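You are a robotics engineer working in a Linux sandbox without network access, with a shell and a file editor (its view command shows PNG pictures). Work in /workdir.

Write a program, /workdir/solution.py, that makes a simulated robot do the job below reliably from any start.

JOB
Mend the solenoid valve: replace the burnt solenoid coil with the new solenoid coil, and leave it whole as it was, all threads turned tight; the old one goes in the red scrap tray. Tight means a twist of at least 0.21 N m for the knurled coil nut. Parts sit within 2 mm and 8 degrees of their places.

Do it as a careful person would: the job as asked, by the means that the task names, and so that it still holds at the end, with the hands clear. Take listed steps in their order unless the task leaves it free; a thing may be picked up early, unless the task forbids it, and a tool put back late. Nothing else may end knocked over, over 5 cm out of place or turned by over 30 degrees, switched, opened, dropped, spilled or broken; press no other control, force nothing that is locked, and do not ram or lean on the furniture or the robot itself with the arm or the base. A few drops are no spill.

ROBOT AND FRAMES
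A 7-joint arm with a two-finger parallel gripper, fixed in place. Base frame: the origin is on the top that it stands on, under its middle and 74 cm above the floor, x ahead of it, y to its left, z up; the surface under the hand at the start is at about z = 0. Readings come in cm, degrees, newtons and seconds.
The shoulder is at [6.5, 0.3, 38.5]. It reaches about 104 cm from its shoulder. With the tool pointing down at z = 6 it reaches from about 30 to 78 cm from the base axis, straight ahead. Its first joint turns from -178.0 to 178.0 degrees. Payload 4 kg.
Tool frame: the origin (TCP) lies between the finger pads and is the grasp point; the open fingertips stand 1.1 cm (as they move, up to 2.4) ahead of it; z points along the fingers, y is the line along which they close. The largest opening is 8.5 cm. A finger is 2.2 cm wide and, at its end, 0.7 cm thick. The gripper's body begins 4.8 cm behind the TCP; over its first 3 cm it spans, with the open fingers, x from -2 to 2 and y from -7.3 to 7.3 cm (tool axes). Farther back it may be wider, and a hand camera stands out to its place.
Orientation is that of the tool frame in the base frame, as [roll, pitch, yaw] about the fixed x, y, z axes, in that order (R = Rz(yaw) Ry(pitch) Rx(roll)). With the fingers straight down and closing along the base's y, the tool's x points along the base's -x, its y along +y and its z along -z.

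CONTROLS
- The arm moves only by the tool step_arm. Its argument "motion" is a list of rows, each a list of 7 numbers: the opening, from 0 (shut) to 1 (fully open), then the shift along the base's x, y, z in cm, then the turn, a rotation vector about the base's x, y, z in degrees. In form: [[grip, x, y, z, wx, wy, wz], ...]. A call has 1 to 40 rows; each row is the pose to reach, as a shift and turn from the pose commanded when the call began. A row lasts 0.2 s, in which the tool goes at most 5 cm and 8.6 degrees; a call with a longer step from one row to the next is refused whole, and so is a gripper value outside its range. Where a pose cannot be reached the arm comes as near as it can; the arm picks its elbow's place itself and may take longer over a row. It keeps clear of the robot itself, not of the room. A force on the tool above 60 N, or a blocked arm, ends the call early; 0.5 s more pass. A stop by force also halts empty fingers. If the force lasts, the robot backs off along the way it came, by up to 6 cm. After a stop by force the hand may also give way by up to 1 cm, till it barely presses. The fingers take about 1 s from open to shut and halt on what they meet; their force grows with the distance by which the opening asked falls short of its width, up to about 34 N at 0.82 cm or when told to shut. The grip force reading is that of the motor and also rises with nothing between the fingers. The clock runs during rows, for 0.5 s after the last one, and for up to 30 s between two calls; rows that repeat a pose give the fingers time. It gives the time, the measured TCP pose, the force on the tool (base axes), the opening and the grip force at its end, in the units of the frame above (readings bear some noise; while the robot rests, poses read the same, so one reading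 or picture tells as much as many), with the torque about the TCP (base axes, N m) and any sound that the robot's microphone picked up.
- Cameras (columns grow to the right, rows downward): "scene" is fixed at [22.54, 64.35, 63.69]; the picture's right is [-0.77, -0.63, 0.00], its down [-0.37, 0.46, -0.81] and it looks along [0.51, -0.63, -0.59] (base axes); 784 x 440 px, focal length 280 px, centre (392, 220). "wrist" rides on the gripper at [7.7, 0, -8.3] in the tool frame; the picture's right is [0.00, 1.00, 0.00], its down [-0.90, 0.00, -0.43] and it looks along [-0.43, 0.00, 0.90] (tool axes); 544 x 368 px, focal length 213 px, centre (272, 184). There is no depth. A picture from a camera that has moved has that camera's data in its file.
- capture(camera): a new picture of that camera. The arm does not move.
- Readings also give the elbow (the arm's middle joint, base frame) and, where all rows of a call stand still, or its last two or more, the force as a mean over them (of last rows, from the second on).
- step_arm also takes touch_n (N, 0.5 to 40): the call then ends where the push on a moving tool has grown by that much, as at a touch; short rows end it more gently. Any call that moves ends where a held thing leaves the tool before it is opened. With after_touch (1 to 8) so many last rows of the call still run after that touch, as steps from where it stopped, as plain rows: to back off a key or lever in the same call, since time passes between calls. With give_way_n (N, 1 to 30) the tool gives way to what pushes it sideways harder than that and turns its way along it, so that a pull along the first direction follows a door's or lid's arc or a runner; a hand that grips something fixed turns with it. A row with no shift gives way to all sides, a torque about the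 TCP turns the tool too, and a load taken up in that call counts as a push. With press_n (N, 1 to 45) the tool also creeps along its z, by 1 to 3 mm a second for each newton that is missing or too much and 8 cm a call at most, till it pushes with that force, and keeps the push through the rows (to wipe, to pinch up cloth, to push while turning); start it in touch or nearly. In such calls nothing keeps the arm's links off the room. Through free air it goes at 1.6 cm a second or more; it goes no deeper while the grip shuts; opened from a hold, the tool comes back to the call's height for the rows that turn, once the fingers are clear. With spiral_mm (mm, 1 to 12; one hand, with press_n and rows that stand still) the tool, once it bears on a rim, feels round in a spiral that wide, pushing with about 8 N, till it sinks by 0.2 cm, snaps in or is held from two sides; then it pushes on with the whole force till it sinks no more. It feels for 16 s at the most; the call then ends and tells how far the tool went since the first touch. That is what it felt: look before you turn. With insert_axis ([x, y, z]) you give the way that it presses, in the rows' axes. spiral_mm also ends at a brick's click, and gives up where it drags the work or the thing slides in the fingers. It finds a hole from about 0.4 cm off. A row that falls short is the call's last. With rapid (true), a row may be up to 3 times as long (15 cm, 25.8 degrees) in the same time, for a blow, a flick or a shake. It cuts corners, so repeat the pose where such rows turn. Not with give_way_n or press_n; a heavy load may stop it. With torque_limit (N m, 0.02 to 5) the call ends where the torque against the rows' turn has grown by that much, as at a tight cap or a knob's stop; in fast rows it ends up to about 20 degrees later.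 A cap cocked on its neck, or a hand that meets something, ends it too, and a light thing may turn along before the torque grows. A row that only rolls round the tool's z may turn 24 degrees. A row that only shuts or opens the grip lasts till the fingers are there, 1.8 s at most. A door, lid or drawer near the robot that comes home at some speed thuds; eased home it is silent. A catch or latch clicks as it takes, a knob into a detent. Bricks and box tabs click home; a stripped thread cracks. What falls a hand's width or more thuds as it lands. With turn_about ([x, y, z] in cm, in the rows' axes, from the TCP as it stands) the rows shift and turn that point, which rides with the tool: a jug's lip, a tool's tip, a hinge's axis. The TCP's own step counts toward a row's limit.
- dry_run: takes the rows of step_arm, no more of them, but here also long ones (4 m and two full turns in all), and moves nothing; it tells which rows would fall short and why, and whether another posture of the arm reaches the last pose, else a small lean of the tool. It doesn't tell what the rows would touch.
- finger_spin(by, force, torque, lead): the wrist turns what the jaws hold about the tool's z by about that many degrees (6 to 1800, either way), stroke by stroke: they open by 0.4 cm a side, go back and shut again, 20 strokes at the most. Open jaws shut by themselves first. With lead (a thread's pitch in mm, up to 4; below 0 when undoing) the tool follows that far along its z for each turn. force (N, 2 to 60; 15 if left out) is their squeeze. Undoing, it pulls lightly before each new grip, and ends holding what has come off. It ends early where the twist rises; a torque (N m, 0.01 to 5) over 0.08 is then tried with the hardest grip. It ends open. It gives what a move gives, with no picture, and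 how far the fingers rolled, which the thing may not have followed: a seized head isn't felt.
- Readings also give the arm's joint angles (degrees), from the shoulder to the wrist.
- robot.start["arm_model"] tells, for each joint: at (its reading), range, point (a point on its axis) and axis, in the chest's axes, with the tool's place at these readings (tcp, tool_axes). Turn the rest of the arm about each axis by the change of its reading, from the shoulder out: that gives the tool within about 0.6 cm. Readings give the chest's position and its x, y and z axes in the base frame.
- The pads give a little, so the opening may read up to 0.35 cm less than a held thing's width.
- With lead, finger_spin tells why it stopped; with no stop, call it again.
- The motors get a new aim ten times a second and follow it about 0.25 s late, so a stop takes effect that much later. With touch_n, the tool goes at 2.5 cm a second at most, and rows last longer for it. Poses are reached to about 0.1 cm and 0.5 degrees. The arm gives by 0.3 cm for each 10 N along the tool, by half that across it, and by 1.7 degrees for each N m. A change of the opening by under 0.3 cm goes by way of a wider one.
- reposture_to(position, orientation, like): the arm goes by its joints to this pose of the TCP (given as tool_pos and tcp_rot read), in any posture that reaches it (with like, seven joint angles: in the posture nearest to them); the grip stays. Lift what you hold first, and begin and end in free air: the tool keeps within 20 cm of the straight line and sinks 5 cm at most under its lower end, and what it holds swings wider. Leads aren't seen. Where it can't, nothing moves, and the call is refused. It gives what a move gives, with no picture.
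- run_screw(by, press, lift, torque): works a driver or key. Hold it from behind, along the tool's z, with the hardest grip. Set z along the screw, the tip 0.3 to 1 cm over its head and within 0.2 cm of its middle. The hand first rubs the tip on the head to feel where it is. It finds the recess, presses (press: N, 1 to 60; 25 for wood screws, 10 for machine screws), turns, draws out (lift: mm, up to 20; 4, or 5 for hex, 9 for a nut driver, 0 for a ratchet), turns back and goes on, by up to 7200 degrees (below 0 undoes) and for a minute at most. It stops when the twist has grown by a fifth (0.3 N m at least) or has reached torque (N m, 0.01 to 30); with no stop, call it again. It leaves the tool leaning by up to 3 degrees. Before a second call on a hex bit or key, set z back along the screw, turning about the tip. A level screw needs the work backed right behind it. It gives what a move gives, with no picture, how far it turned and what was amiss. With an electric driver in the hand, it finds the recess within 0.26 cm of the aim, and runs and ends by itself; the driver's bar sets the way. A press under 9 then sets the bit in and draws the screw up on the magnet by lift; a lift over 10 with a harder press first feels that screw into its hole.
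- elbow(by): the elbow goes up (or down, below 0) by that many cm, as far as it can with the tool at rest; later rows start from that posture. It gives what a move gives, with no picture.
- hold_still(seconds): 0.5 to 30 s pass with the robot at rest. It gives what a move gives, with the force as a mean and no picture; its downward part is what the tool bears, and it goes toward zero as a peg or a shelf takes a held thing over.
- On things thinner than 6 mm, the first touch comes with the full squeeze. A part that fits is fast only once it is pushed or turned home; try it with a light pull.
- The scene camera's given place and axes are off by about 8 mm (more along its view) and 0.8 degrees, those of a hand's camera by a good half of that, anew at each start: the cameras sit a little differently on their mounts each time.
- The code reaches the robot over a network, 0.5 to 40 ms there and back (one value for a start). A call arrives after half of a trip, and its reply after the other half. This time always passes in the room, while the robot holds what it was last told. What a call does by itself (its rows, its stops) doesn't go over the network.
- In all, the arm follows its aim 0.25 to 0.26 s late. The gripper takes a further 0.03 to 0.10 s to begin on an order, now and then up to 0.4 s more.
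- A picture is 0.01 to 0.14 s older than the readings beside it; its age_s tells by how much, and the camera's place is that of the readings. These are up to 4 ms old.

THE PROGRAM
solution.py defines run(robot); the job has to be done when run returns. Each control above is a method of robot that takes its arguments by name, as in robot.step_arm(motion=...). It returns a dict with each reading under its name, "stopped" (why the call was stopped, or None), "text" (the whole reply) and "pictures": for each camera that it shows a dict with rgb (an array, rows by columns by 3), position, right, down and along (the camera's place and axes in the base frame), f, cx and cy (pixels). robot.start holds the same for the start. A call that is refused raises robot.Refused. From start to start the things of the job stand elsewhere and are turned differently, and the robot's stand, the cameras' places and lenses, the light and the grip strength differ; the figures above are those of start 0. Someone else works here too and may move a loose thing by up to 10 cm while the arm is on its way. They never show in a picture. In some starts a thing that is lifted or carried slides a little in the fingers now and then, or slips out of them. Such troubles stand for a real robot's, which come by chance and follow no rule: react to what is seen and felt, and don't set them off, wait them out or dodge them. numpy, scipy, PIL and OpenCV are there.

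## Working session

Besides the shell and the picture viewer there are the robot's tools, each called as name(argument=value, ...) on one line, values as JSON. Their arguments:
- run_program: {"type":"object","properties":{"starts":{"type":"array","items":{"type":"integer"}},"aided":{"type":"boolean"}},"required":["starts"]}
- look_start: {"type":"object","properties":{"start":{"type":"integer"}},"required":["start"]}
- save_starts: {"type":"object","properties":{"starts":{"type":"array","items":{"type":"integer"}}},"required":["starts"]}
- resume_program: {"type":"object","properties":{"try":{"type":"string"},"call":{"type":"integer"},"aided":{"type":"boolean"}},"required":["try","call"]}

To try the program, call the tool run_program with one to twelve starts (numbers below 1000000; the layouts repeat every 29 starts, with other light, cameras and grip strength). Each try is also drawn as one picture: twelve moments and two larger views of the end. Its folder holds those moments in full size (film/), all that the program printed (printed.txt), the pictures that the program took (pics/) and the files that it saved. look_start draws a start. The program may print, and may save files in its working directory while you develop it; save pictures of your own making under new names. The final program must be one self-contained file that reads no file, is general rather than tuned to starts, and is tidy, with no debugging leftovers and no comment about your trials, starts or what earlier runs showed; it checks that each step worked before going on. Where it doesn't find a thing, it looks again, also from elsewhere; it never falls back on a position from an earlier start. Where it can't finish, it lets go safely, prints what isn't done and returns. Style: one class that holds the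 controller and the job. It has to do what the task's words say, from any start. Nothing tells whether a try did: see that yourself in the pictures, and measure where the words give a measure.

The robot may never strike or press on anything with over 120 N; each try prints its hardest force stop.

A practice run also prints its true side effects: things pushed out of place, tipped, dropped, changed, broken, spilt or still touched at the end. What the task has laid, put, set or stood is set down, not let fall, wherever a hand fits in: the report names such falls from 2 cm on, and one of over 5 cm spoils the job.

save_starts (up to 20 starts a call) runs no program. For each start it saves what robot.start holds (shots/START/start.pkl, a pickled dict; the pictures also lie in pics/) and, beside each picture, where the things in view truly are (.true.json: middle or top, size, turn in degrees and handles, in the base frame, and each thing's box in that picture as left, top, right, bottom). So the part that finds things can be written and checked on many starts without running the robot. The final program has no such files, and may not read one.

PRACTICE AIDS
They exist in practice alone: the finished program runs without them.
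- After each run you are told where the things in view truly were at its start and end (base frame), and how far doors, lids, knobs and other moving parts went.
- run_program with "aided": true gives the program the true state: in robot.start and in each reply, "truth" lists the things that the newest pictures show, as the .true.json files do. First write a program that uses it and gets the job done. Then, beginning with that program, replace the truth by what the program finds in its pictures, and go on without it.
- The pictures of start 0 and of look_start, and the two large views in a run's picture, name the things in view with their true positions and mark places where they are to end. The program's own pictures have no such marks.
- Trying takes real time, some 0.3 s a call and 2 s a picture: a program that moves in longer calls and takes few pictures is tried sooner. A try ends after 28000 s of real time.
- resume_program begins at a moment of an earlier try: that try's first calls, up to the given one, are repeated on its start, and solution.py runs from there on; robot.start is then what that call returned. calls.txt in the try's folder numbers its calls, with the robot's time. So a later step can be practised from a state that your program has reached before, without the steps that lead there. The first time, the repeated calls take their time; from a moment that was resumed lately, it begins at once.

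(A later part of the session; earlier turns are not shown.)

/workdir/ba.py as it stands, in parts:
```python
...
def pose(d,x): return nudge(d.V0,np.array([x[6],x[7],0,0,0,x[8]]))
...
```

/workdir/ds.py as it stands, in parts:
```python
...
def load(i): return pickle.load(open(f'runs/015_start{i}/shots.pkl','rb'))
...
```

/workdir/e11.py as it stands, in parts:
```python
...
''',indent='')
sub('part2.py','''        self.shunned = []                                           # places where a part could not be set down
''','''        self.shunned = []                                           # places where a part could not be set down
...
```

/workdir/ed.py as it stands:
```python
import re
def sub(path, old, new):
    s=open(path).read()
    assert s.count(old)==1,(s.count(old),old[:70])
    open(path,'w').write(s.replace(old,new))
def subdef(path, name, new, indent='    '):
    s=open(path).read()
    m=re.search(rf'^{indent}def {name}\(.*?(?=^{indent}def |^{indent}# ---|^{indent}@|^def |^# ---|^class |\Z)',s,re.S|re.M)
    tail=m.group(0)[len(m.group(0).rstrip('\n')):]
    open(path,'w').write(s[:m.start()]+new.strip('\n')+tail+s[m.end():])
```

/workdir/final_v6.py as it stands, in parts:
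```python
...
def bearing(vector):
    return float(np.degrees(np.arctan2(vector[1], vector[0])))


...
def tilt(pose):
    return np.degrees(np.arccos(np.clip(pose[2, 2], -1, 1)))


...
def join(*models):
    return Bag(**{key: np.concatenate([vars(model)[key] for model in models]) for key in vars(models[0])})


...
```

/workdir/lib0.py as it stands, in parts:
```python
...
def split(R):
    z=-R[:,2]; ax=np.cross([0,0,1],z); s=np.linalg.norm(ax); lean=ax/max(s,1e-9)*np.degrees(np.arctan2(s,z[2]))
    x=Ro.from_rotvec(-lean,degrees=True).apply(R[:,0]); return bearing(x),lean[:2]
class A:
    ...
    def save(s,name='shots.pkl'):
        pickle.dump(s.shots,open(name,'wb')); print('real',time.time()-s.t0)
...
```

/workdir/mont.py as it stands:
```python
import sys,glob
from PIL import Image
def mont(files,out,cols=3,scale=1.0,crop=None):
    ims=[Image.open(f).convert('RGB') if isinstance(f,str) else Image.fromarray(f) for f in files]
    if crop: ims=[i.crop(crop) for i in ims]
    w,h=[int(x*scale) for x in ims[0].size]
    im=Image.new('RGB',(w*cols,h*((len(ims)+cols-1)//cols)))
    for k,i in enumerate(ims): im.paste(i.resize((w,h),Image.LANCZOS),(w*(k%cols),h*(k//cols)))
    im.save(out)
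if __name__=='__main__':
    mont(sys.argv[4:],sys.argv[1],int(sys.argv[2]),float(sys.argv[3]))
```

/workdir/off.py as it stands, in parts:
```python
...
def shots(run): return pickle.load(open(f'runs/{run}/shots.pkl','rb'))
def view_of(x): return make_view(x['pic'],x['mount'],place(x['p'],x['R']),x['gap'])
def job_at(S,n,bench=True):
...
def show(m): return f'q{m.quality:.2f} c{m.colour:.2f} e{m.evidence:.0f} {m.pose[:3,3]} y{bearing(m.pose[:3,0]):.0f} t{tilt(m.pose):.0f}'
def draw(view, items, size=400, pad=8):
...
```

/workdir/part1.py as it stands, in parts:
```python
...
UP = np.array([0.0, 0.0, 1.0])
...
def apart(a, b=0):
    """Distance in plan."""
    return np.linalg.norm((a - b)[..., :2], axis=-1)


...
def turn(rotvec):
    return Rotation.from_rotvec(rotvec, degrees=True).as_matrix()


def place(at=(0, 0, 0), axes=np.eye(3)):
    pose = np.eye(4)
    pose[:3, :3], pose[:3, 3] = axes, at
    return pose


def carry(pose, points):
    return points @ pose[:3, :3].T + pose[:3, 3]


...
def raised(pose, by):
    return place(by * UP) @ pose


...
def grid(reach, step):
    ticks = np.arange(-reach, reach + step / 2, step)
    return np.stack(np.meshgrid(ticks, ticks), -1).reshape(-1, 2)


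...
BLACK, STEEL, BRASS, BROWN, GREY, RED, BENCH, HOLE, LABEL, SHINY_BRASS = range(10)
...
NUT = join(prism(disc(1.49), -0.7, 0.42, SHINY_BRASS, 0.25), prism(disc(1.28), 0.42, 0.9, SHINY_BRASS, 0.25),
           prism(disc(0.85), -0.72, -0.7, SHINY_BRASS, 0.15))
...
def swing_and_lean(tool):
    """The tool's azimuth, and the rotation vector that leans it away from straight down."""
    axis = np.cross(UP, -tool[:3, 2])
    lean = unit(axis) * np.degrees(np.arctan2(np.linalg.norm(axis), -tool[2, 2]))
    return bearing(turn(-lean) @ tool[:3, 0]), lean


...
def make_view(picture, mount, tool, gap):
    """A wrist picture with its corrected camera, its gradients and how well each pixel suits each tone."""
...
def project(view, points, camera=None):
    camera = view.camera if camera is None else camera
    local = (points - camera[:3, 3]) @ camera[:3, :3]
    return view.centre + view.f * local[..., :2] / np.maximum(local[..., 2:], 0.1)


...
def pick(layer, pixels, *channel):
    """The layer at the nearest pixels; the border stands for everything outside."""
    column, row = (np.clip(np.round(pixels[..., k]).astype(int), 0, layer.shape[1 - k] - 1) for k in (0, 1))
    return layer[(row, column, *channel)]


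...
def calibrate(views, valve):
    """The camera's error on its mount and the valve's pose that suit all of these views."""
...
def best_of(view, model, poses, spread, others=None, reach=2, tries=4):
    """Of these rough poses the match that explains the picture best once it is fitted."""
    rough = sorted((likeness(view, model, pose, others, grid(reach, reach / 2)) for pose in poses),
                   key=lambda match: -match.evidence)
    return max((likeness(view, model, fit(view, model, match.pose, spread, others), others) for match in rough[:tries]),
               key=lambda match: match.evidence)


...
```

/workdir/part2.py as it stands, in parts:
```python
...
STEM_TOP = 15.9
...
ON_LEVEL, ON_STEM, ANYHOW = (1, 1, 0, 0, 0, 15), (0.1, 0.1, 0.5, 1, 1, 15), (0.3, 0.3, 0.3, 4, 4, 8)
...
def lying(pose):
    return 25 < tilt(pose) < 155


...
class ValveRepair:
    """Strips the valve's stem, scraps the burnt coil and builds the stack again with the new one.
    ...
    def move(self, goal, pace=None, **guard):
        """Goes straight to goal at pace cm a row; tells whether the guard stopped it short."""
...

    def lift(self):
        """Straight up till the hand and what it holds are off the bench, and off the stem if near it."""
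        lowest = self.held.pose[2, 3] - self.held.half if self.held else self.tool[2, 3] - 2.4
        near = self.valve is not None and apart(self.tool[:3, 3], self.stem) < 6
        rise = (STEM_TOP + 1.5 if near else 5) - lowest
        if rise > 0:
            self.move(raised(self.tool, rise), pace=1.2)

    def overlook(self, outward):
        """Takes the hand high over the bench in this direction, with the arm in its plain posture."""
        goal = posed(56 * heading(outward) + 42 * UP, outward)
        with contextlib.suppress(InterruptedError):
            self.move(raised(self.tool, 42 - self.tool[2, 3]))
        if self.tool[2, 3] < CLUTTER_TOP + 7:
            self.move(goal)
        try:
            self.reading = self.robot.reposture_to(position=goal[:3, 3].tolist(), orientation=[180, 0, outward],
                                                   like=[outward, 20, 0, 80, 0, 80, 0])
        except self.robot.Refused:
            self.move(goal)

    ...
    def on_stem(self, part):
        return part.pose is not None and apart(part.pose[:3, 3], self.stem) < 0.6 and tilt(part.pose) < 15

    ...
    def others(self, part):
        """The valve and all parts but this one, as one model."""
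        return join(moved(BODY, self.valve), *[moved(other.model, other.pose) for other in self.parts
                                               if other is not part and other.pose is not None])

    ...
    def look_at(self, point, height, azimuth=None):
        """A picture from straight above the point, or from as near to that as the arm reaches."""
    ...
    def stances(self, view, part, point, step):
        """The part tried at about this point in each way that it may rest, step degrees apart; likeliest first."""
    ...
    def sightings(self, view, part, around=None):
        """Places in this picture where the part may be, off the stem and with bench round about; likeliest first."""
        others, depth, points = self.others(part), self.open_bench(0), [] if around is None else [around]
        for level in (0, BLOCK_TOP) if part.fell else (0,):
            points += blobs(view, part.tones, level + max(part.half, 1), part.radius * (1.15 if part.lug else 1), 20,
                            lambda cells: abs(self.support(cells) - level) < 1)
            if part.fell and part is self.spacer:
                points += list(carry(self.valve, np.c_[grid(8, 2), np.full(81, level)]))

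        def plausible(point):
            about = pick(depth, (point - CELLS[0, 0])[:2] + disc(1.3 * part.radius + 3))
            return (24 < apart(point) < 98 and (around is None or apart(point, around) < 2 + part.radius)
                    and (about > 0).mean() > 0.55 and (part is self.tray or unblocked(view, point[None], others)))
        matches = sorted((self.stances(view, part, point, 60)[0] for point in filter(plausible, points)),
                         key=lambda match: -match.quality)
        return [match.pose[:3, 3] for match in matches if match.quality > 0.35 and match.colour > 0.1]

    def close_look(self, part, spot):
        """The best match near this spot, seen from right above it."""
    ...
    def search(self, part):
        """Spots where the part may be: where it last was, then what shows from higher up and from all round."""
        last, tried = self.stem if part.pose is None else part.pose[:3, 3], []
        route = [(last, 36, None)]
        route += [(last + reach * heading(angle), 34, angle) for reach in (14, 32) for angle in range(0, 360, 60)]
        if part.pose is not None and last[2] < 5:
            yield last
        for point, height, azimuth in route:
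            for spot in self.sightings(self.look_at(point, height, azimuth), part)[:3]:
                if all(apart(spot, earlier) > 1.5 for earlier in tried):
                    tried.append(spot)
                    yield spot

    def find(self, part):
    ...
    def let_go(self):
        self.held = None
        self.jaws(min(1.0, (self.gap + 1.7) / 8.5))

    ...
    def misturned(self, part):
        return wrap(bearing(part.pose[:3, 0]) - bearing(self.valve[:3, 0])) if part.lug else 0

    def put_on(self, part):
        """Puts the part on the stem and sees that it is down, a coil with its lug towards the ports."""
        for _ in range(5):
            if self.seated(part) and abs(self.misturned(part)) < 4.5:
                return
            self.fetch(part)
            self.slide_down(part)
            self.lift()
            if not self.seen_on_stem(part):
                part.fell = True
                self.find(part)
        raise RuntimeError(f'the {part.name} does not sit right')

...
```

```bash
cd /workdir; tail -62 runs/042_start1014/calls.txt | awk '{printf "%s:%s:%s ",$1,$2,substr($4,1,4)}'; echo; ls runs/042_start1014/pics | grep png | tr '\n' ' '; cat runs/042_start1014/pics/$(ls runs/042_start1014/pics | grep json | tail -1); echo; cat > t41.py <<'E'
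from off import *
import glob,json,PIL.Image as I,sys
run='042_start1014'; P=np.array([68.6,11.3,1.5]); tiles=[]
for f in sorted(glob.glob(f'runs/{run}/pics/*_wrist.json')):
    j=json.load(open(f)); im=np.array(I.open(f[:-4]+'png').convert('RGB'))
    cam=place(j['position'],np.array([j['right'],j['down'],j['along']]).T)
    v=Bag(camera=cam,centre=np.array([j['cx'],j['cy']])-.5,f=j['f']); c=project(v,P)
    n=int(f.split('/')[-1][:3])
    if n<90: continue
    print(n,np.array(j['position']),c.round())
    if 0<c[0]<544 and 0<c[1]<368:
        sc=4; M=np.array([[sc,0,-(c[0]-25)*sc],[0,sc,-(c[1]-25)*sc]]); t=cv2.warpAffine(im,M,(200,200),flags=cv2.INTER_CUBIC); cv2.putText(t,str(n),(3,14),0,.5,(0,255,0)); tiles.append(t)
while len(tiles)%7: tiles.append(tiles[0]*0)
I.fromarray(np.vstack([np.hstack(tiles[i:i+7]) for i in range(0,len(tiles),7)])).save('v/a.png')
E
python3 t41.py
```

```text
81:157.2:step 82:159.0:step 83:159.9:step 84:161.0:step 85:164.9:step 86:166.1:step 87:167.4:step 88:171.3:step 89:173.0:step 90:174.3:step 91:174.3:capt 92:179.1:step 93:181.1:hold 94:182.6:step 95:184.4:step 96:185.7:step 97:185.7:capt 98:187.7:step 99:189.4:step 100:189.4:capt 101:191.1:step 102:191.1:capt 103:193.4:step 104:195.5:step 105:195.5:capt 106:198.4:step 107:198.4:capt 108:200.8:step 109:202.5:step 110:202.5:capt 111:205.2:step 112:205.2:capt 113:206.9:step 114:209.5:step 115:209.5:capt 116:212.0:step 117:212.0:capt 118:220.4:step 119:220.5:capt 120:223.3:step 121:223.3:capt 122:226.1:step 123:226.1:capt 124:228.8:step 125:228.8:capt 126:231.7:step 127:231.8:capt 128:234.6:step 129:234.6:capt 130:238.6:step 131:239.8:step 132:239.8:capt 133:242.9:step 134:244.4:step 135:244.4:capt 136:246.1:step 137:253.0:step 138:253.0:capt 139:255.8:step 140:255.8:capt 141:256.8:step 142:257.9:step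 
000_scene.png 000_wrist.png 004_wrist.png 007_wrist.png 010_wrist.png 012_wrist.png 015_wrist.png 017_wrist.png 019_wrist.png 022_wrist.png 025_wrist.png 029_wrist.png 033_wrist.png 035_wrist.png 116_wrist.png 123_wrist.png 126_wrist.png 128_wrist.png 132_wrist.png 134_wrist.png 137_wrist.png 139_wrist.png 143_wrist.png 145_wrist.png 148_wrist.png 150_wrist.png 152_wrist.png 154_wrist.png 156_wrist.png 159_wrist.png 162_wrist.png 165_wrist.png 169_wrist.png 171_wrist.png {"position": [64.43, -16.72, 42.23], "right": [-0.868, -0.4966, 0.0017], "down": [-0.4494, 0.787, 0.4228], "along": [-0.2113, 0.3663, -0.9062], "f": 213.3, "cx": 272.0, "cy": 184.0, "age_s": 0.032}
116 [37.94 29.08 28.84] [308. 290.]
123 [49.76 12.04 44.22] [251. -62.]
126 [41.65 21.53 30.09] [ 342. -405.]
128 [48.85 26.12 30.08] [ 410. -246.]
132 [63.47 12.49 42.12] [279.  46.]
134 [55.52 26.89 42.38] [373. 124.]
137 [69.72 13.01 30.18] [271. 100.]
139 [46.36 30.03 30.15] [487. 123.]
143 [39.09 26.79 42.23] [350. 218.]
145 [31.44 13.71 42.13] [340. 236.]
148 [39.3  -1.33 42.04] [185. 208.]
150 [55.44 -1.35 42.13] [175. 110.]
152 [75.58 11.7  42.23] [273. 122.]
154 [59.44 39.   42.08] [375. 184.]
156 [30.19 42.23 42.07] [338. 275.]
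159 [13.07 12.72 42.13] [267. 298.]
162 [31.89 61.2  41.23] [184. 306.]
165 [44.29 63.41 32.02] [404. 429.]
169 [ 29.97 -17.14  42.05] [199. 267.]
171 [ 64.43 -16.72  42.23] [190. 197.]
```

View /workdir/runs/042_start1014/film.png

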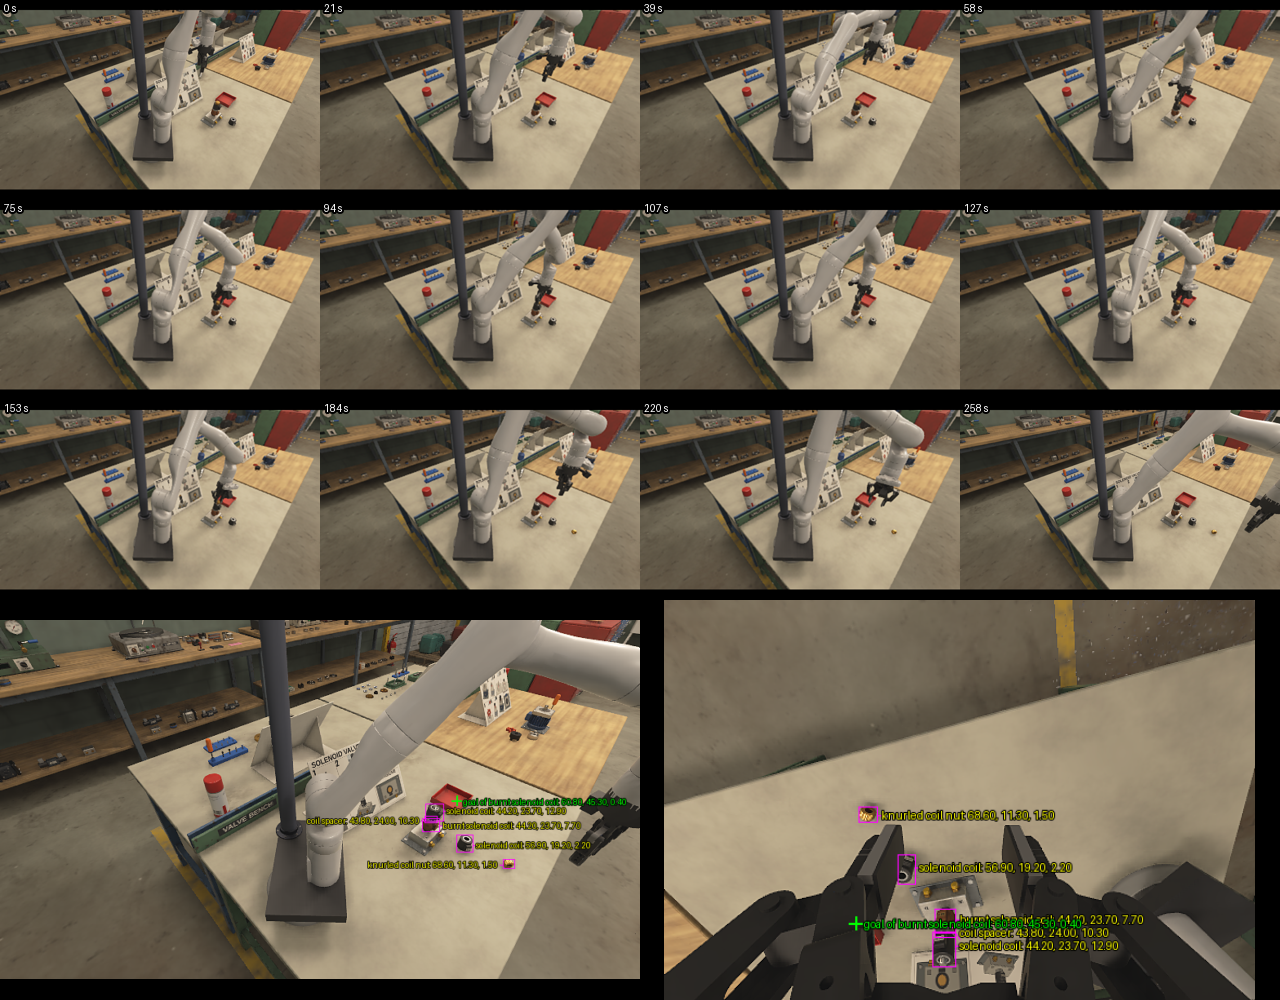

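View /workdir/v/a.png

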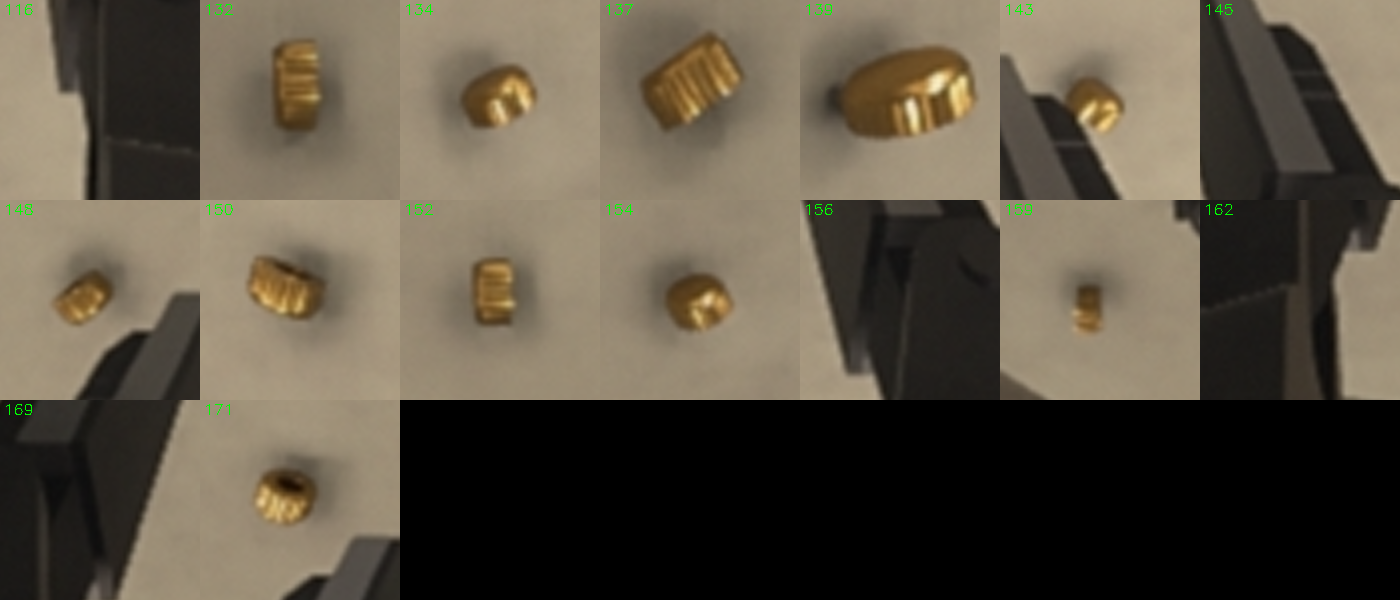

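```bash
cd /workdir; cat > offp.py <<'E'
from off import *
import glob,json,PIL.Image as I
CAM=place([7.7,0,-8.3],np.array([[0,1,0],[-.903,0,-.43],[-.43,0,.903]]).T)
def pic_of(f):
    j=json.load(open(f)); j['rgb']=np.array(I.open(f[:-4]+'png').convert('RGB')); return j
def tool_of(j): return place(j['position'],np.array([j['right'],j['down'],j['along']]).T)@np.linalg.inv(CAM)
def pics(run): return {int(f.split('/')[-1][:3]):pic_of(f) for f in sorted(glob.glob(f'runs/{run}/pics/*_wrist.json'))}
E
cat > t42.py <<'E'
from offp import *
P=pics('042_start1014'); ks=sorted(P)
valve=place([43.8,24.0,0],turn(-45*UP))
V=[make_view(P[k],np.eye(4),tool_of(P[k]),8.5) for k in ks[2:8]]
mount,valve=calibrate(V,valve); print(valve[:3,3],mount[:3,3])
job=ValveRepair(Bag(start=None)); job.mount,job.valve=mount,valve
for p in (job.nut,job.upper,job.spacer,job.burnt): p.pose=raised(valve,p.seat)
job.new.pose=place([56.9,19.7,2.14],turn(-85*UP)); job.nut.fell=True; job.bare[:]=1
spot=np.array([68.6,11.3,1.5]); tiles=[]
for k in (132,137):
    v=make_view(P[k],mount,tool_of(P[k]),5.1); job.look_at=lambda *a: v
    print(k,'sight',job.sightings(v,job.nut)[:3],job.sightings(v,job.nut,spot))
    st=job.stances(v,job.nut,spot,15); print([show(m) for m in st[:4]])
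    m=best_of(v,NUT,[m.pose for m in st[:10]],ON_LEVEL,job.others(job.nut),tries=10); print(show(m),'brass',(pick(v.tones,project(v,carry(m.pose,NUT.spot)),BRASS)>0).mean())
    job.right_way_round=lambda part,pose: pose
    print('close',job.close_look(job.nut,spot).quality)
    tiles.append(draw(v,[(NUT,m.pose)]))
I.fromarray(np.hstack(tiles)).save('v/b.png')
E
python3 t42.py
```

```text
[43.83 24.04  0.  ] [0.24 0.66 0.64]
132 sight [array([29.08, 49.27,  0.85]), array([45.72, 27.26,  5.17]), array([ 64.26, -22.85,   1.5 ])] [array([68.7 , 11.02,  0.85])]
['q0.55 c0.74 e20 [68.65 11.25  1.5 ] y105 t90', 'q0.59 c0.87 e19 [68.69 11.41  1.5 ] y90 t90', 'q0.55 c0.89 e16 [68.65 11.25  1.5 ] y-90 t90', 'q0.43 c0.72 e8 [68.6  11.13  1.5 ] y-75 t90']
q0.56 c0.77 e20 [68.64 11.26  1.5 ] y104 t90 brass 0.8233830845771144
close 0.7875918220163747
137 sight [] []
['q0.46 c0.82 e10 [68.6 11.3  1.5] y105 t90', 'q0.45 c0.85 e9 [68.52 11.54  1.5 ] y90 t90', 'q0.43 c0.88 e6 [68.65 11.27  1.5 ] y-90 t90', 'q0.39 c0.72 e5 [68.43 11.39  1.5 ] y-75 t90']
q0.49 c0.94 e10 [68.61 11.29  1.5 ] y-86 t90 brass 0.8544776119402985
close 0
```

```bash
cd /workdir; cat > t43.py <<'E'
from off import *
import glob
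D=[]
for run in sorted(glob.glob('runs/0[1-4]*/shots.pkl')):
    try: S=pickle.load(open(run,'rb'))
    except Exception: continue
    n=0
    for i,x in enumerate(S):
        if not x.get('truth') or x.get('valve') is None or 'poses' not in x: continue
        t=[t for t in x['truth'] if 'nut' in t['name'] and 60<t.get('tilt',0)<120 and t['centre'][2]<2.2]
        if not t: continue
        c=np.array(t[0]['centre']); v=view_of(x); px=project(v,c)
        if x['p'][2]<15 or not pick(v.free,px+grid(10,10)).all() or apart(c)>95: continue
        D.append((run.split('/')[1],i,x,c)); n+=1
        if n>=7: break
    if n: print(run.split('/')[1],n,end='; ')
print(len(D)); pickle.dump(D,open('cache/lying.pkl','wb'))
E
python3 t43.py
```

```text
022_start1 7; 023_start10 3; 024_start40 7; 024_start42 3; 038_start97 7; 27
```

```bash
cd /workdir; grep -n -v -e step_arm -e capture runs/042_start1019/calls.txt; grep -i -n "force\|stop" runs/042_start1019/calls.txt | head; cat > t44.py <<'E'
from offp import *
P=pics('042_start1019'); C=[l.split() for l in open('runs/042_start1019/calls.txt')]
caps=[(int(c[0]),float(c[1])) for c in C if c[3]=='capture']
for (n,t),k in zip(caps,sorted(P)[1:]):
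    T=tool_of(P[k]); a,l=swing_and_lean(T); print(n,t,k,T[:3,3].round(1),round(a),round(np.linalg.norm(l)))
E
python3 t44.py | sed -n '12,60p'
```

```text
2:2 9.8 s reposture_to
218:218 391.6 s hold_still
374:374 699.9 s finger_spin
28 56.8 36 [ 52.3 -15.5  22. ] -135 0
94 188.5 119 [ 52.2 -15.5  20.4] 94 0
102 207.7 129 [ 52.4 -15.4  21.5] -135 0
110 218.0 138 [ 52.2 -15.5  20.9] -135 0
118 233.6 147 [ 51.9 -15.2  21.8] -135 0
128 246.1 158 [ 52.2 -15.6  19.6] -135 0
137 264.9 168 [ 63.9 -26.2  31.9] -45 0
140 270.3 172 [ 52.3 -15.3  21.6] -135 0
150 283.8 182 [ 52.3 -15.4  23.1] -135 0
153 290.2 186 [ 64.1 -26.   31.9] -45 0
161 307.0 195 [ 65.  -25.2  31.7] -54 0
164 311.0 198 [ 67.3 -24.5  21.7] -84 0
166 314.6 200 [42.3  4.8 21.6] -84 0
169 318.1 203 [42.8 -1.1 11.3] -61 0
179 332.8 214 [40.2  3.5 21.7] -60 0
182 335.8 217 [40.3  3.8 35.8] -60 0
185 339.3 221 [31.5 -0.8 21.8] -60 0
188 342.9 224 [34.5 -5.8 11.5] -54 0
193 351.1 229 [34.2 -5.7 10. ] -54 0
196 357.8 233 [ 52.2 -15.5  22.1] -135 1
208 377.5 246 [ 52.3 -15.6  21.9] -135 0
210 379.1 248 [ 52.2 -15.6  21.9] -135 0
223 396.8 261 [ 52.3 -15.5  21.9] -135 0
231 408.1 270 [ 52.4 -15.5  23. ] -138 0
233 409.7 272 [ 52.3 -15.4  22.8] -134 0
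245 430.0 285 [ 52.2 -15.6  21.8] -135 0
247 432.2 287 [ 60.9 -28.2  22. ] -135 0
250 435.4 290 [ 57.1 -31.7   6.6] -135 0
257 445.0 297 [ 57.1 -31.8   7.3] -135 0
261 452.3 302 [ 52.3 -15.5  19.4] -135 0
270 466.4 311 [ 52.3 -15.4  21.8] -135 0
272 468.1 313 [ 42.6 -19.2  21.9] -135 0
275 471.8 316 [ 38.6 -23.    9.9] -135 0
282 482.2 324 [ 38.7 -23.    8.7] -135 0
285 488.5 327 [ 52.1 -15.4  20.6] -135 0
297 505.6 340 [ 52.3 -15.4  21.7] -135 0
299 507.6 342 [ 51.7 -25.1  21.8] -135 0
302 510.8 345 [ 47.7 -29.    7.1] -135 0
307 518.4 350 [ 47.9 -28.9   7.5] -135 1
311 529.8 355 [ 52.2 -15.4  19.6] 94 0
370 678.3 418 [ 52.3 -15.6  21.7] -135 0
378 706.4 427 [ 62.7 -28.9  31.8] -10 0
381 711.2 430 [ 64.5 -34.1  21.9] 50 0
383 717.7 432 [ 52.1 -15.4  21.8] -135 0
```

```bash
cd /workdir; sed -n '150,246p' runs/042_start1019/calls.txt | awk '{printf "%s:%.1f%s ",$1,$2-p,($4=="step_arm"?"":substr($4,1,4)); p=$2}'; echo; echo; sed -n '311,385p' runs/042_start1019/calls.txt | awk '{printf "%s:%.1f%s ",$1,$2-p,($4=="step_arm"?"":substr($4,1,4)); p=$2}'; echo; echo; sed -n '28,152p' runs/042_start1019/calls.txt | awk '{printf "%s:%.1f%s ",$1,$2-p,($4=="step_arm"?"":substr($4,1,4)); p=$2}'; python3 - <<'E'
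import PIL.Image as I
ks=[203,214,229,233,246,248,261,270,272,285]
o=I.new('RGB',(5*340,2*230))
for i,k in enumerate(ks): o.paste(I.open(f'/workdir/runs/042_start1019/pics/{k:03d}_wrist.png').resize((340,230)),(i%5*340,i//5*230))
o.save('/workdir/v/a.png')
E
```

```text
150:283.8capt 151:3.0 152:3.4 153:0.0capt 154:2.8 155:3.1 156:4.1 157:1.4 158:1.3 159:2.0 160:2.1 161:0.0capt 162:2.4 163:1.6 164:0.0capt 165:3.5 166:0.1capt 167:2.0 168:1.5 169:0.0capt 170:3.6 171:1.1 172:1.2 173:1.7 174:1.7 175:0.9 176:1.3 177:1.8 178:1.4 179:0.0capt 180:1.8 181:1.2 182:0.0capt 183:1.8 184:1.7 185:0.0capt 186:1.9 187:1.7 188:0.0capt 189:3.8 190:1.1 191:1.3 192:1.9 193:0.1capt 194:3.5 195:3.1 196:0.1capt 197:1.6 198:1.2 199:1.1 200:1.1 201:1.1 202:1.1 203:6.6 204:1.3 205:2.3 206:1.2 207:1.1 208:0.0capt 209:1.6 210:0.0capt 211:1.5 212:1.2 213:1.3 214:1.5 215:1.1 216:1.5 217:2.4 218:2.0hold 219:1.4 220:1.5 221:1.1 222:1.1 223:0.1capt 224:1.5 225:1.1 226:1.4 227:1.7 228:1.1 229:1.5 230:3.0 231:0.0capt 232:1.6 233:0.0capt 234:1.7 235:1.1 236:1.1 237:1.1 238:1.2 239:1.1 240:6.9 241:1.3 242:2.6 243:1.1 244:1.1 245:0.0capt 246:2.2 

311:529.8capt 312:1.3 313:1.1 314:1.2 315:2.1 316:4.0 317:1.1 318:6.5 319:1.1 320:1.4 321:3.9 322:1.1 323:6.5 324:1.2 325:1.1 326:1.3 327:3.9 328:1.2 329:6.5 330:1.1 331:1.3 332:4.0 333:1.3 334:6.5 335:1.4 336:3.9 337:1.1 338:6.6 339:1.1 340:1.1 341:1.3 342:4.0 343:1.5 344:6.6 345:1.1 346:1.1 347:1.3 348:4.0 349:1.5 350:6.6 351:1.1 352:1.3 353:4.0 354:1.1 355:6.6 356:1.1 357:1.1 358:1.3 359:4.0 360:1.6 361:6.6 362:1.1 363:1.1 364:1.3 365:2.5 366:1.6 367:1.3 368:1.1 369:3.7 370:0.1capt 371:6.8 372:1.1 373:1.1 374:12.6fing 375:1.4 376:1.7 377:3.4 378:0.0capt 379:3.3 380:1.5 381:0.0capt 382:6.4 383:0.1capt 384:1.4 385:1.4 

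28:56.8capt 29:1.4 30:1.1 31:1.1 32:1.1 33:1.2 34:1.3 35:3.9 36:1.6 37:3.9 38:1.1 39:1.3 40:4.0 41:1.1 42:3.9 43:1.1 44:1.1 45:1.2 46:1.3 47:3.9 48:1.3 49:4.0 50:1.1 51:1.1 52:1.3 53:4.0 54:1.1 55:3.9 56:1.1 57:1.1 58:1.2 59:1.3 60:3.9 61:1.1 62:4.0 63:1.1 64:1.1 65:1.1 66:1.4 67:3.9 68:1.1 69:3.9 70:1.2 71:1.3 72:3.9 73:2.1 74:3.9 75:1.1 76:1.3 77:4.0 78:1.7 79:0.9 80:1.2 81:3.9 82:1.1 83:1.3 84:3.9 85:1.8 86:0.9 87:1.1 88:3.9 89:1.2 90:1.3 91:3.9 92:1.7 93:1.3 94:0.1capt 95:6.9 96:2.3 97:3.9 98:1.3 99:1.3 100:1.7 101:1.8 102:0.0capt 103:1.5 104:1.1 105:1.2 106:1.7 107:1.1 108:1.5 109:2.1 110:0.1capt 111:3.0 112:2.3 113:4.0 114:1.5 115:1.3 116:1.7 117:1.8 118:0.0capt 119:1.3 120:1.1 121:1.3 122:1.5 123:1.2 124:1.1 125:1.1 126:1.5 127:2.3 128:0.1capt 129:1.4 130:2.7 131:2.6 132:3.9 133:1.3 134:1.4 135:2.1 136:3.4 137:0.0capt 138:3.9 139:1.5 140:0.0capt 141:1.5 142:1.1 143:1.4 144:1.7 145:1.1 146:1.1 147:1.2 148:1.5 149:2.9 150:0.0capt 151:3.0 152:3.4 
```

View /workdir/v/a.png

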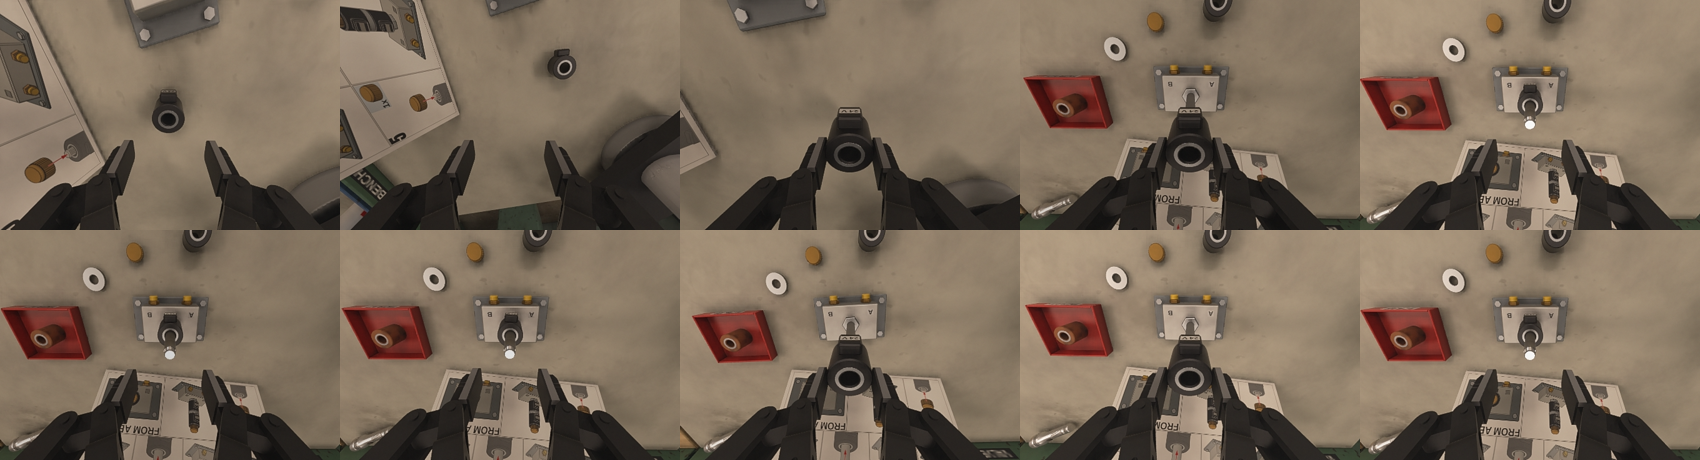

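```bash
cd /workdir; cat > solution.py <<'E'
def run(robot):
    print(robot.start['stopped'], '|', robot.start['text'][:600])
E
```

```text
(no output)
```

resume_program(try="042_start1019", call=217)

```text
start 1019: the program ran to its end; ended at 390 s after 0 calls; force stops 1, the hardest at 72 N; side effects: none; picture: runs/043_start1019/film.png
truly, at the start (base frame, cm): solenoid coil middle [43.3, -1.5, 2.2], turned 29.0 degrees; coil spacer middle [52.3, -15.6, 10.3], turned -45.0 degrees; solenoid coil middle [52.0, -15.9, 12.8], turned -45.0 degrees; knurled coil nut middle [52.3, -15.6, 15.8], turned -45.0 degrees; burnt solenoid coil middle [52.0, -15.9, 7.7], turned -45.0 degrees; red scrap tray top [73.5, -32.5, 0.4], turned -45.0 degrees; leaflet middle [68.5, 4.3, 13.3], turned -52.0 degrees
truly, at the end (base frame, cm): solenoid coil middle [52.0, -15.8, 7.7], turned -49.0 degrees; coil spacer middle [57.2, -31.9, 0.5], turned -45.0 degrees; solenoid coil middle [38.6, -23.5, 2.2], turned -45.0 degrees; knurled coil nut middle [48.0, -29.0, 0.9], turned 122.0 degrees; burnt solenoid coil middle [73.8, -32.4, 2.6], turned 67.0 degrees; red scrap tray top [73.5, -32.5, 0.4], turned -45.0 degrees; leaflet middle [68.5, 4.3, 13.3], turned -52.0 degrees; scrap tray middle [73.5, -32.5, 1.5], turned -45.0 degrees
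stopped in row 10: the force on the tool passed its limit at 72 N (the readings are from after the stop); the commanded pose is now the measured one | time: 389.6
tool_pos: [52.3, -15.62, 17.01]
tcp_rot: [179.7, -1.5, -133.8]
force: [0.5, 0.7, -0.8]
wrist_torque: [0.23, 0.2, 0.02]
finger_gap: 1.55
grip_force: 38.0
joint angles: [10.8, 48.4, 48.5, 96.3, -40.8, 55.7, -81.3]
elbow: [37.16, 5.03, 66.25]
joints allow a turn about the tool's z of: [110.0, -340.0]
chest position: [-0.02, -0.0, 38.49]
chest axes: [[1.0, 0.0, 0.0], [0.0, 1.0, 0.0], [0.0, 0.0, 1.0]]
stops so far: 1, the hardest at 72 N
stopped in row 10: the force on the tool passed its limit at 72 N (the readings are from after the stop); the commanded pose is now the measured one
```

```bash
cd /workdir; cp final_v6.py solution.py
```

```text
(no output)
```

```bash
cd /workdir; md5sum solution.py final_v6.py; cat > t45.py <<'E'
from offp import *
import copy
D=pickle.load(open('cache/lying.pkl','rb'))
items=[]
for run,i,x,c in D:
    job,v=job_at([x],0,False); job.bare[:]=1; job.nut.fell=True; items.append((f'{run}#{i}',job,v,c))
P=pics('042_start1014'); ks=sorted(P); valve=place([43.8,24.0,0],turn(-45*UP))
mount,valve=calibrate([make_view(P[k],np.eye(4),tool_of(P[k]),8.5) for k in ks[2:8]],valve)
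job=ValveRepair(Bag(start=None)); job.mount,job.valve=mount,valve
for p in (job.nut,job.upper,job.spacer,job.burnt): p.pose=raised(valve,p.seat)
job.nut.fell=True; job.bare[:]=1
for k in (132,134,137,139,150,152,154): items.append((f'1014#{k}',job,make_view(P[k],mount,tool_of(P[k]),5.1),np.array([68.6,11.3,1.5])))
pickle.dump([(n,j.valve,j.mount,{p.name:p.pose for p in j.parts+[j.tray]},v,c) for n,j,v,c in items[-7:]],open('cache/lying1014.pkl','wb'))
for name,job,v,c in items:
    out=[]
    for sg in (0,1.0,1.5):
        w=copy.copy(v)
        if sg: w.slope=np.dstack([cv2.GaussianBlur(np.ascontiguousarray(v.slope[...,k:k+3]),(0,0),sg) for k in (0,3)])
        r=job.stances(w,job.nut,c+[.3,.2,0],60)[0]
        st=job.stances(w,job.nut,c,15); m=best_of(w,NUT,[m.pose for m in st[:10]],ON_LEVEL,job.others(job.nut),tries=10)
        out.append(f'{r.quality:.2f}/t{tilt(r.pose):3.0f} {m.quality:.2f}/t{tilt(m.pose):3.0f}/y{bearing(m.pose[:3,2])%180:3.0f}/{apart(m.pose[:3,3],c):.1f}')
    print(f'{name[4:]:12} d{np.linalg.norm(v.camera[:3,3]-c):3.0f}',' | '.join(out))
E
python3 t45.py
```

```text
4cf56b9059c0766ffec1a2481763b74f  solution.py
4cf56b9059c0766ffec1a2481763b74f  final_v6.py
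start1#52    d 29 0.44/t 90 0.50/t 90/y 51/0.1 | 0.43/t 90 0.48/t 90/y 51/0.1 | 0.38/t 90 0.42/t 90/y 26/0.1
start1#53    d 43 0.36/t 90 0.38/t 90/y 52/0.2 | 0.34/t 90 0.34/t 90/y 41/0.2 | 0.35/t 90 0.30/t 90/y 39/0.2
start1#54    d 29 0.45/t 90 0.52/t 90/y 51/0.1 | 0.42/t 90 0.49/t 90/y 51/0.1 | 0.42/t 90 0.47/t 90/y 51/0.1
start1#55    d 44 0.48/t 90 0.53/t 90/y 51/0.1 | 0.43/t 90 0.48/t 90/y 52/0.1 | 0.39/t 90 0.45/t 90/y 46/0.0
start1#56    d 43 0.68/t  0 0.67/t  0/y  0/0.3 | 0.67/t  0 0.66/t  0/y  0/0.2 | 0.67/t  0 0.66/t  0/y  0/0.2
start1#57    d 44 0.39/t 90 0.40/t 90/y 50/0.1 | 0.33/t 90 0.39/t 90/y 34/0.0 | 0.30/t 90 0.37/t 90/y 34/0.0
start1#58    d 43 0.52/t 90 0.57/t 90/y 46/0.1 | 0.49/t 90 0.52/t 90/y 45/0.1 | 0.47/t 90 0.49/t 90/y 45/0.1
start10#48   d 28 0.41/t 90 0.55/t 90/y142/0.3 | 0.43/t 90 0.54/t 90/y142/0.2 | 0.43/t 90 0.54/t 90/y130/0.1
start10#49   d 33 0.75/t180 0.78/t 90/y142/0.1 | 0.71/t180 0.75/t 90/y141/0.1 | 0.68/t180 0.73/t 90/y142/0.1
start10#50   d 33 0.65/t180 0.65/t  0/y  0/0.6 | 0.61/t180 0.61/t  0/y  0/0.6 | 0.57/t180 0.60/t 90/y143/0.1
start40#13   d 42 0.59/t 90 0.58/t 90/y  1/0.2 | 0.59/t 90 0.59/t 90/y  1/0.2 | 0.58/t 90 0.58/t 90/y  1/0.2
start40#14   d 28 0.58/t 90 0.58/t 90/y  3/0.2 | 0.61/t 90 0.61/t 90/y  3/0.2 | 0.61/t 90 0.62/t 90/y  3/0.2
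start40#15   d 34 0.75/t180 0.73/t180/y 90/0.6 | 0.72/t180 0.70/t180/y 89/0.6 | 0.69/t180 0.68/t180/y 89/0.6
start40#16   d 34 0.71/t 90 0.69/t 90/y178/0.1 | 0.70/t 90 0.68/t 90/y178/0.1 | 0.70/t 90 0.68/t 90/y178/0.1
start40#17   d 36 0.51/t180 0.54/t 90/y  1/0.1 | 0.49/t180 0.52/t 90/y  2/0.1 | 0.49/t 90 0.49/t 90/y  2/0.1
start40#18   d 35 -0.28/t 90 0.00/t 90/y 30/2.2 | -0.28/t 90 0.00/t 90/y 30/2.3 | -0.30/t 90 0.00/t 90/y 30/2.3
start40#19   d 35 0.58/t 90 0.53/t 90/y179/0.1 | 0.56/t 90 0.52/t 90/y179/0.1 | 0.54/t 90 0.50/t 90/y  2/0.1
start42#49   d 28 0.52/t 90 0.57/t 90/y132/0.1 | 0.52/t 90 0.54/t 90/y132/0.1 | 0.52/t 90 0.50/t 90/y131/0.1
start42#50   d 34 0.85/t180 0.84/t180/y 92/0.5 | 0.81/t180 0.80/t180/y 92/0.5 | 0.77/t180 0.75/t180/y 92/0.5
start42#51   d 34 0.74/t  0 0.72/t 90/y133/0.1 | 0.66/t 90 0.72/t 90/y133/0.1 | 0.67/t 90 0.73/t 90/y133/0.1
start97#59   d 28 0.52/t  0 0.48/t 90/y148/0.1 | 0.51/t  0 0.45/t 90/y148/0.1 | 0.50/t  0 0.41/t 90/y148/0.1
start97#60   d 36 0.69/t180 0.69/t180/y 92/0.6 | 0.70/t180 0.70/t180/y 92/0.6 | 0.70/t180 0.69/t180/y 92/0.6
start97#61   d 34 0.46/t  0 0.60/t 90/y152/0.1 | 0.46/t  0 0.58/t 90/y152/0.1 | 0.41/t 90 0.56/t 90/y152/0.1
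start97#62   d 42 0.52/t  0 0.40/t 90/y151/0.2 | 0.27/t 90 0.42/t 90/y150/0.2 | 0.25/t 90 0.46/t 90/y151/0.2
start97#63   d 28 0.51/t  0 0.51/t 90/y148/0.1 | 0.52/t  0 0.51/t 90/y148/0.1 | 0.29/t 90 0.50/t 90/y148/0.1
start97#64   d 35 0.68/t180 0.65/t180/y 92/0.6 | 0.68/t180 0.66/t180/y 92/0.6 | 0.68/t180 0.65/t180/y 92/0.6
start97#65   d 34 0.44/t  0 0.52/t 90/y152/0.1 | 0.35/t 90 0.51/t 90/y151/0.1 | 0.36/t 90 0.50/t 90/y155/0.2
#132         d 41 0.32/t 90 0.56/t 90/y104/0.1 | 0.32/t 90 0.58/t 90/y 93/0.2 | 0.33/t 90 0.57/t 90/y 93/0.2
#134         d 45 0.63/t  0 0.49/t 90/y150/0.1 | 0.56/t180 0.54/t  0/y  0/0.1 | 0.51/t180 0.45/t 90/y142/0.1
#137         d 28 0.35/t 90 0.49/t 90/y 94/0.0 | 0.36/t 90 0.45/t 90/y105/0.1 | 0.37/t 90 0.43/t 90/y105/0.1
#139         d 40 0.68/t  0 0.63/t180/y 90/0.6 | 0.63/t180 0.64/t 90/y155/0.0 | 0.59/t180 0.59/t 90/y141/0.0
#150         d 44 0.43/t 90 0.63/t 90/y 93/0.0 | 0.45/t 90 0.58/t 90/y 93/0.0 | 0.44/t 90 0.53/t 90/y 93/0.0
#152         d 41 0.57/t  0 0.47/t 90/y 94/0.1 | 0.56/t  0 0.45/t 90/y 93/0.1 | 0.55/t  0 0.45/t 90/y 91/0.1
#154         d 49 0.67/t180 0.65/t180/y 94/0.5 | 0.62/t180 0.61/t180/y 88/0.5 | 0.58/t180 0.55/t180/y 88/0.5
```

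```bash
cd /workdir; cat > e12.py <<'E'
from ed import *
sub('part2.py','''        return [match.pose[:3, 3] for match in matches if match.quality > 0.35 and match.colour > 0.1]
''','''        least = 0.35 if around is None else 0.15
        return [match.pose[:3, 3] for match in matches if match.quality > least and match.colour > 0.1]
''')
sub('part2.py','''            for spot in self.sightings(self.look_at(point, height, azimuth), part)[:3]:
                if all(apart(spot, earlier) > 1.5 for earlier in tried):
                    tried.append(spot)
                    yield spot
''','''            for spot in self.sightings(self.look_at(point, height, azimuth), part)[:3]:
                if sum(apart(spot, earlier) < 1.5 for earlier in tried) < 2:
                    tried.append(spot)
                    yield spot
''')
sub('part2.py','''        """Spots where the part may be: where it last was, then what shows from higher up and from all round."""''',
'''        """Spots where the part may be, each at most twice: where it last was, then what shows from all round."""''')
subdef('part2.py','lift','''
    def lift(self):
        """Straight up till the hand and what it holds are off the bench, and off the stem if near it.

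        A part that catches on the stem is put back and let go.
        """
        start, part = self.tool, self.held
        lowest = part.pose[2, 3] - part.half if part else start[2, 3] - 2.4
        near = self.valve is not None and apart(start[:3, 3], self.stem) < 6
        rise = (STEM_TOP + 1.5 if near else 5) - lowest
        guard = {'touch_n': 20} if part and self.on_stem(part) else {}
        if rise > 0 and self.move(raised(start, rise), pace=1.2, **guard):
            self.move(start, pace=0.4, touch_n=15)
            self.let_go()
            raise InterruptedError(f'the {part.name} catches on the stem')
''')
sub('part2.py','abs(self.misturned(part)) < 4.5','abs(self.misturned(part)) < 4')
E
python3 e12.py; awk 'length>120{print FILENAME": "FNR}' part1.py part2.py; python3 t42.py | grep -e close -e sight; grep -n "self.lift()" part2.py
```

```text
132 sight [array([29.08, 49.27,  0.85]), array([45.72, 27.26,  5.17]), array([ 64.26, -22.85,   1.5 ])] [array([68.7 , 11.02,  0.85]), array([68.64, 11.35,  1.5 ])]
close 0.7875918220163747
137 sight [] [array([68.49, 11.49,  1.5 ]), array([68.57, 11.35,  1.5 ])]
close 0.7127587324204571
112:                    self.lift()
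115:                return self.lift()
583:        self.lift()
688:                    return self.lift()
748:            self.lift()
761:            self.lift()
785:                self.lift()
791:                    return self.lift()
```

```bash
cd /workdir; python3 - <<'E'
from ed import *
sub('part2.py','"""Spots where the part may be, each at most twice: where it last was, then what shows from all round."""','"""Spots where the part may be: where it last was, then, each twice at most, what shows from all round."""')
E
cat part1.py part2.py dev.py > solution.py
```

```text
(no output)
```

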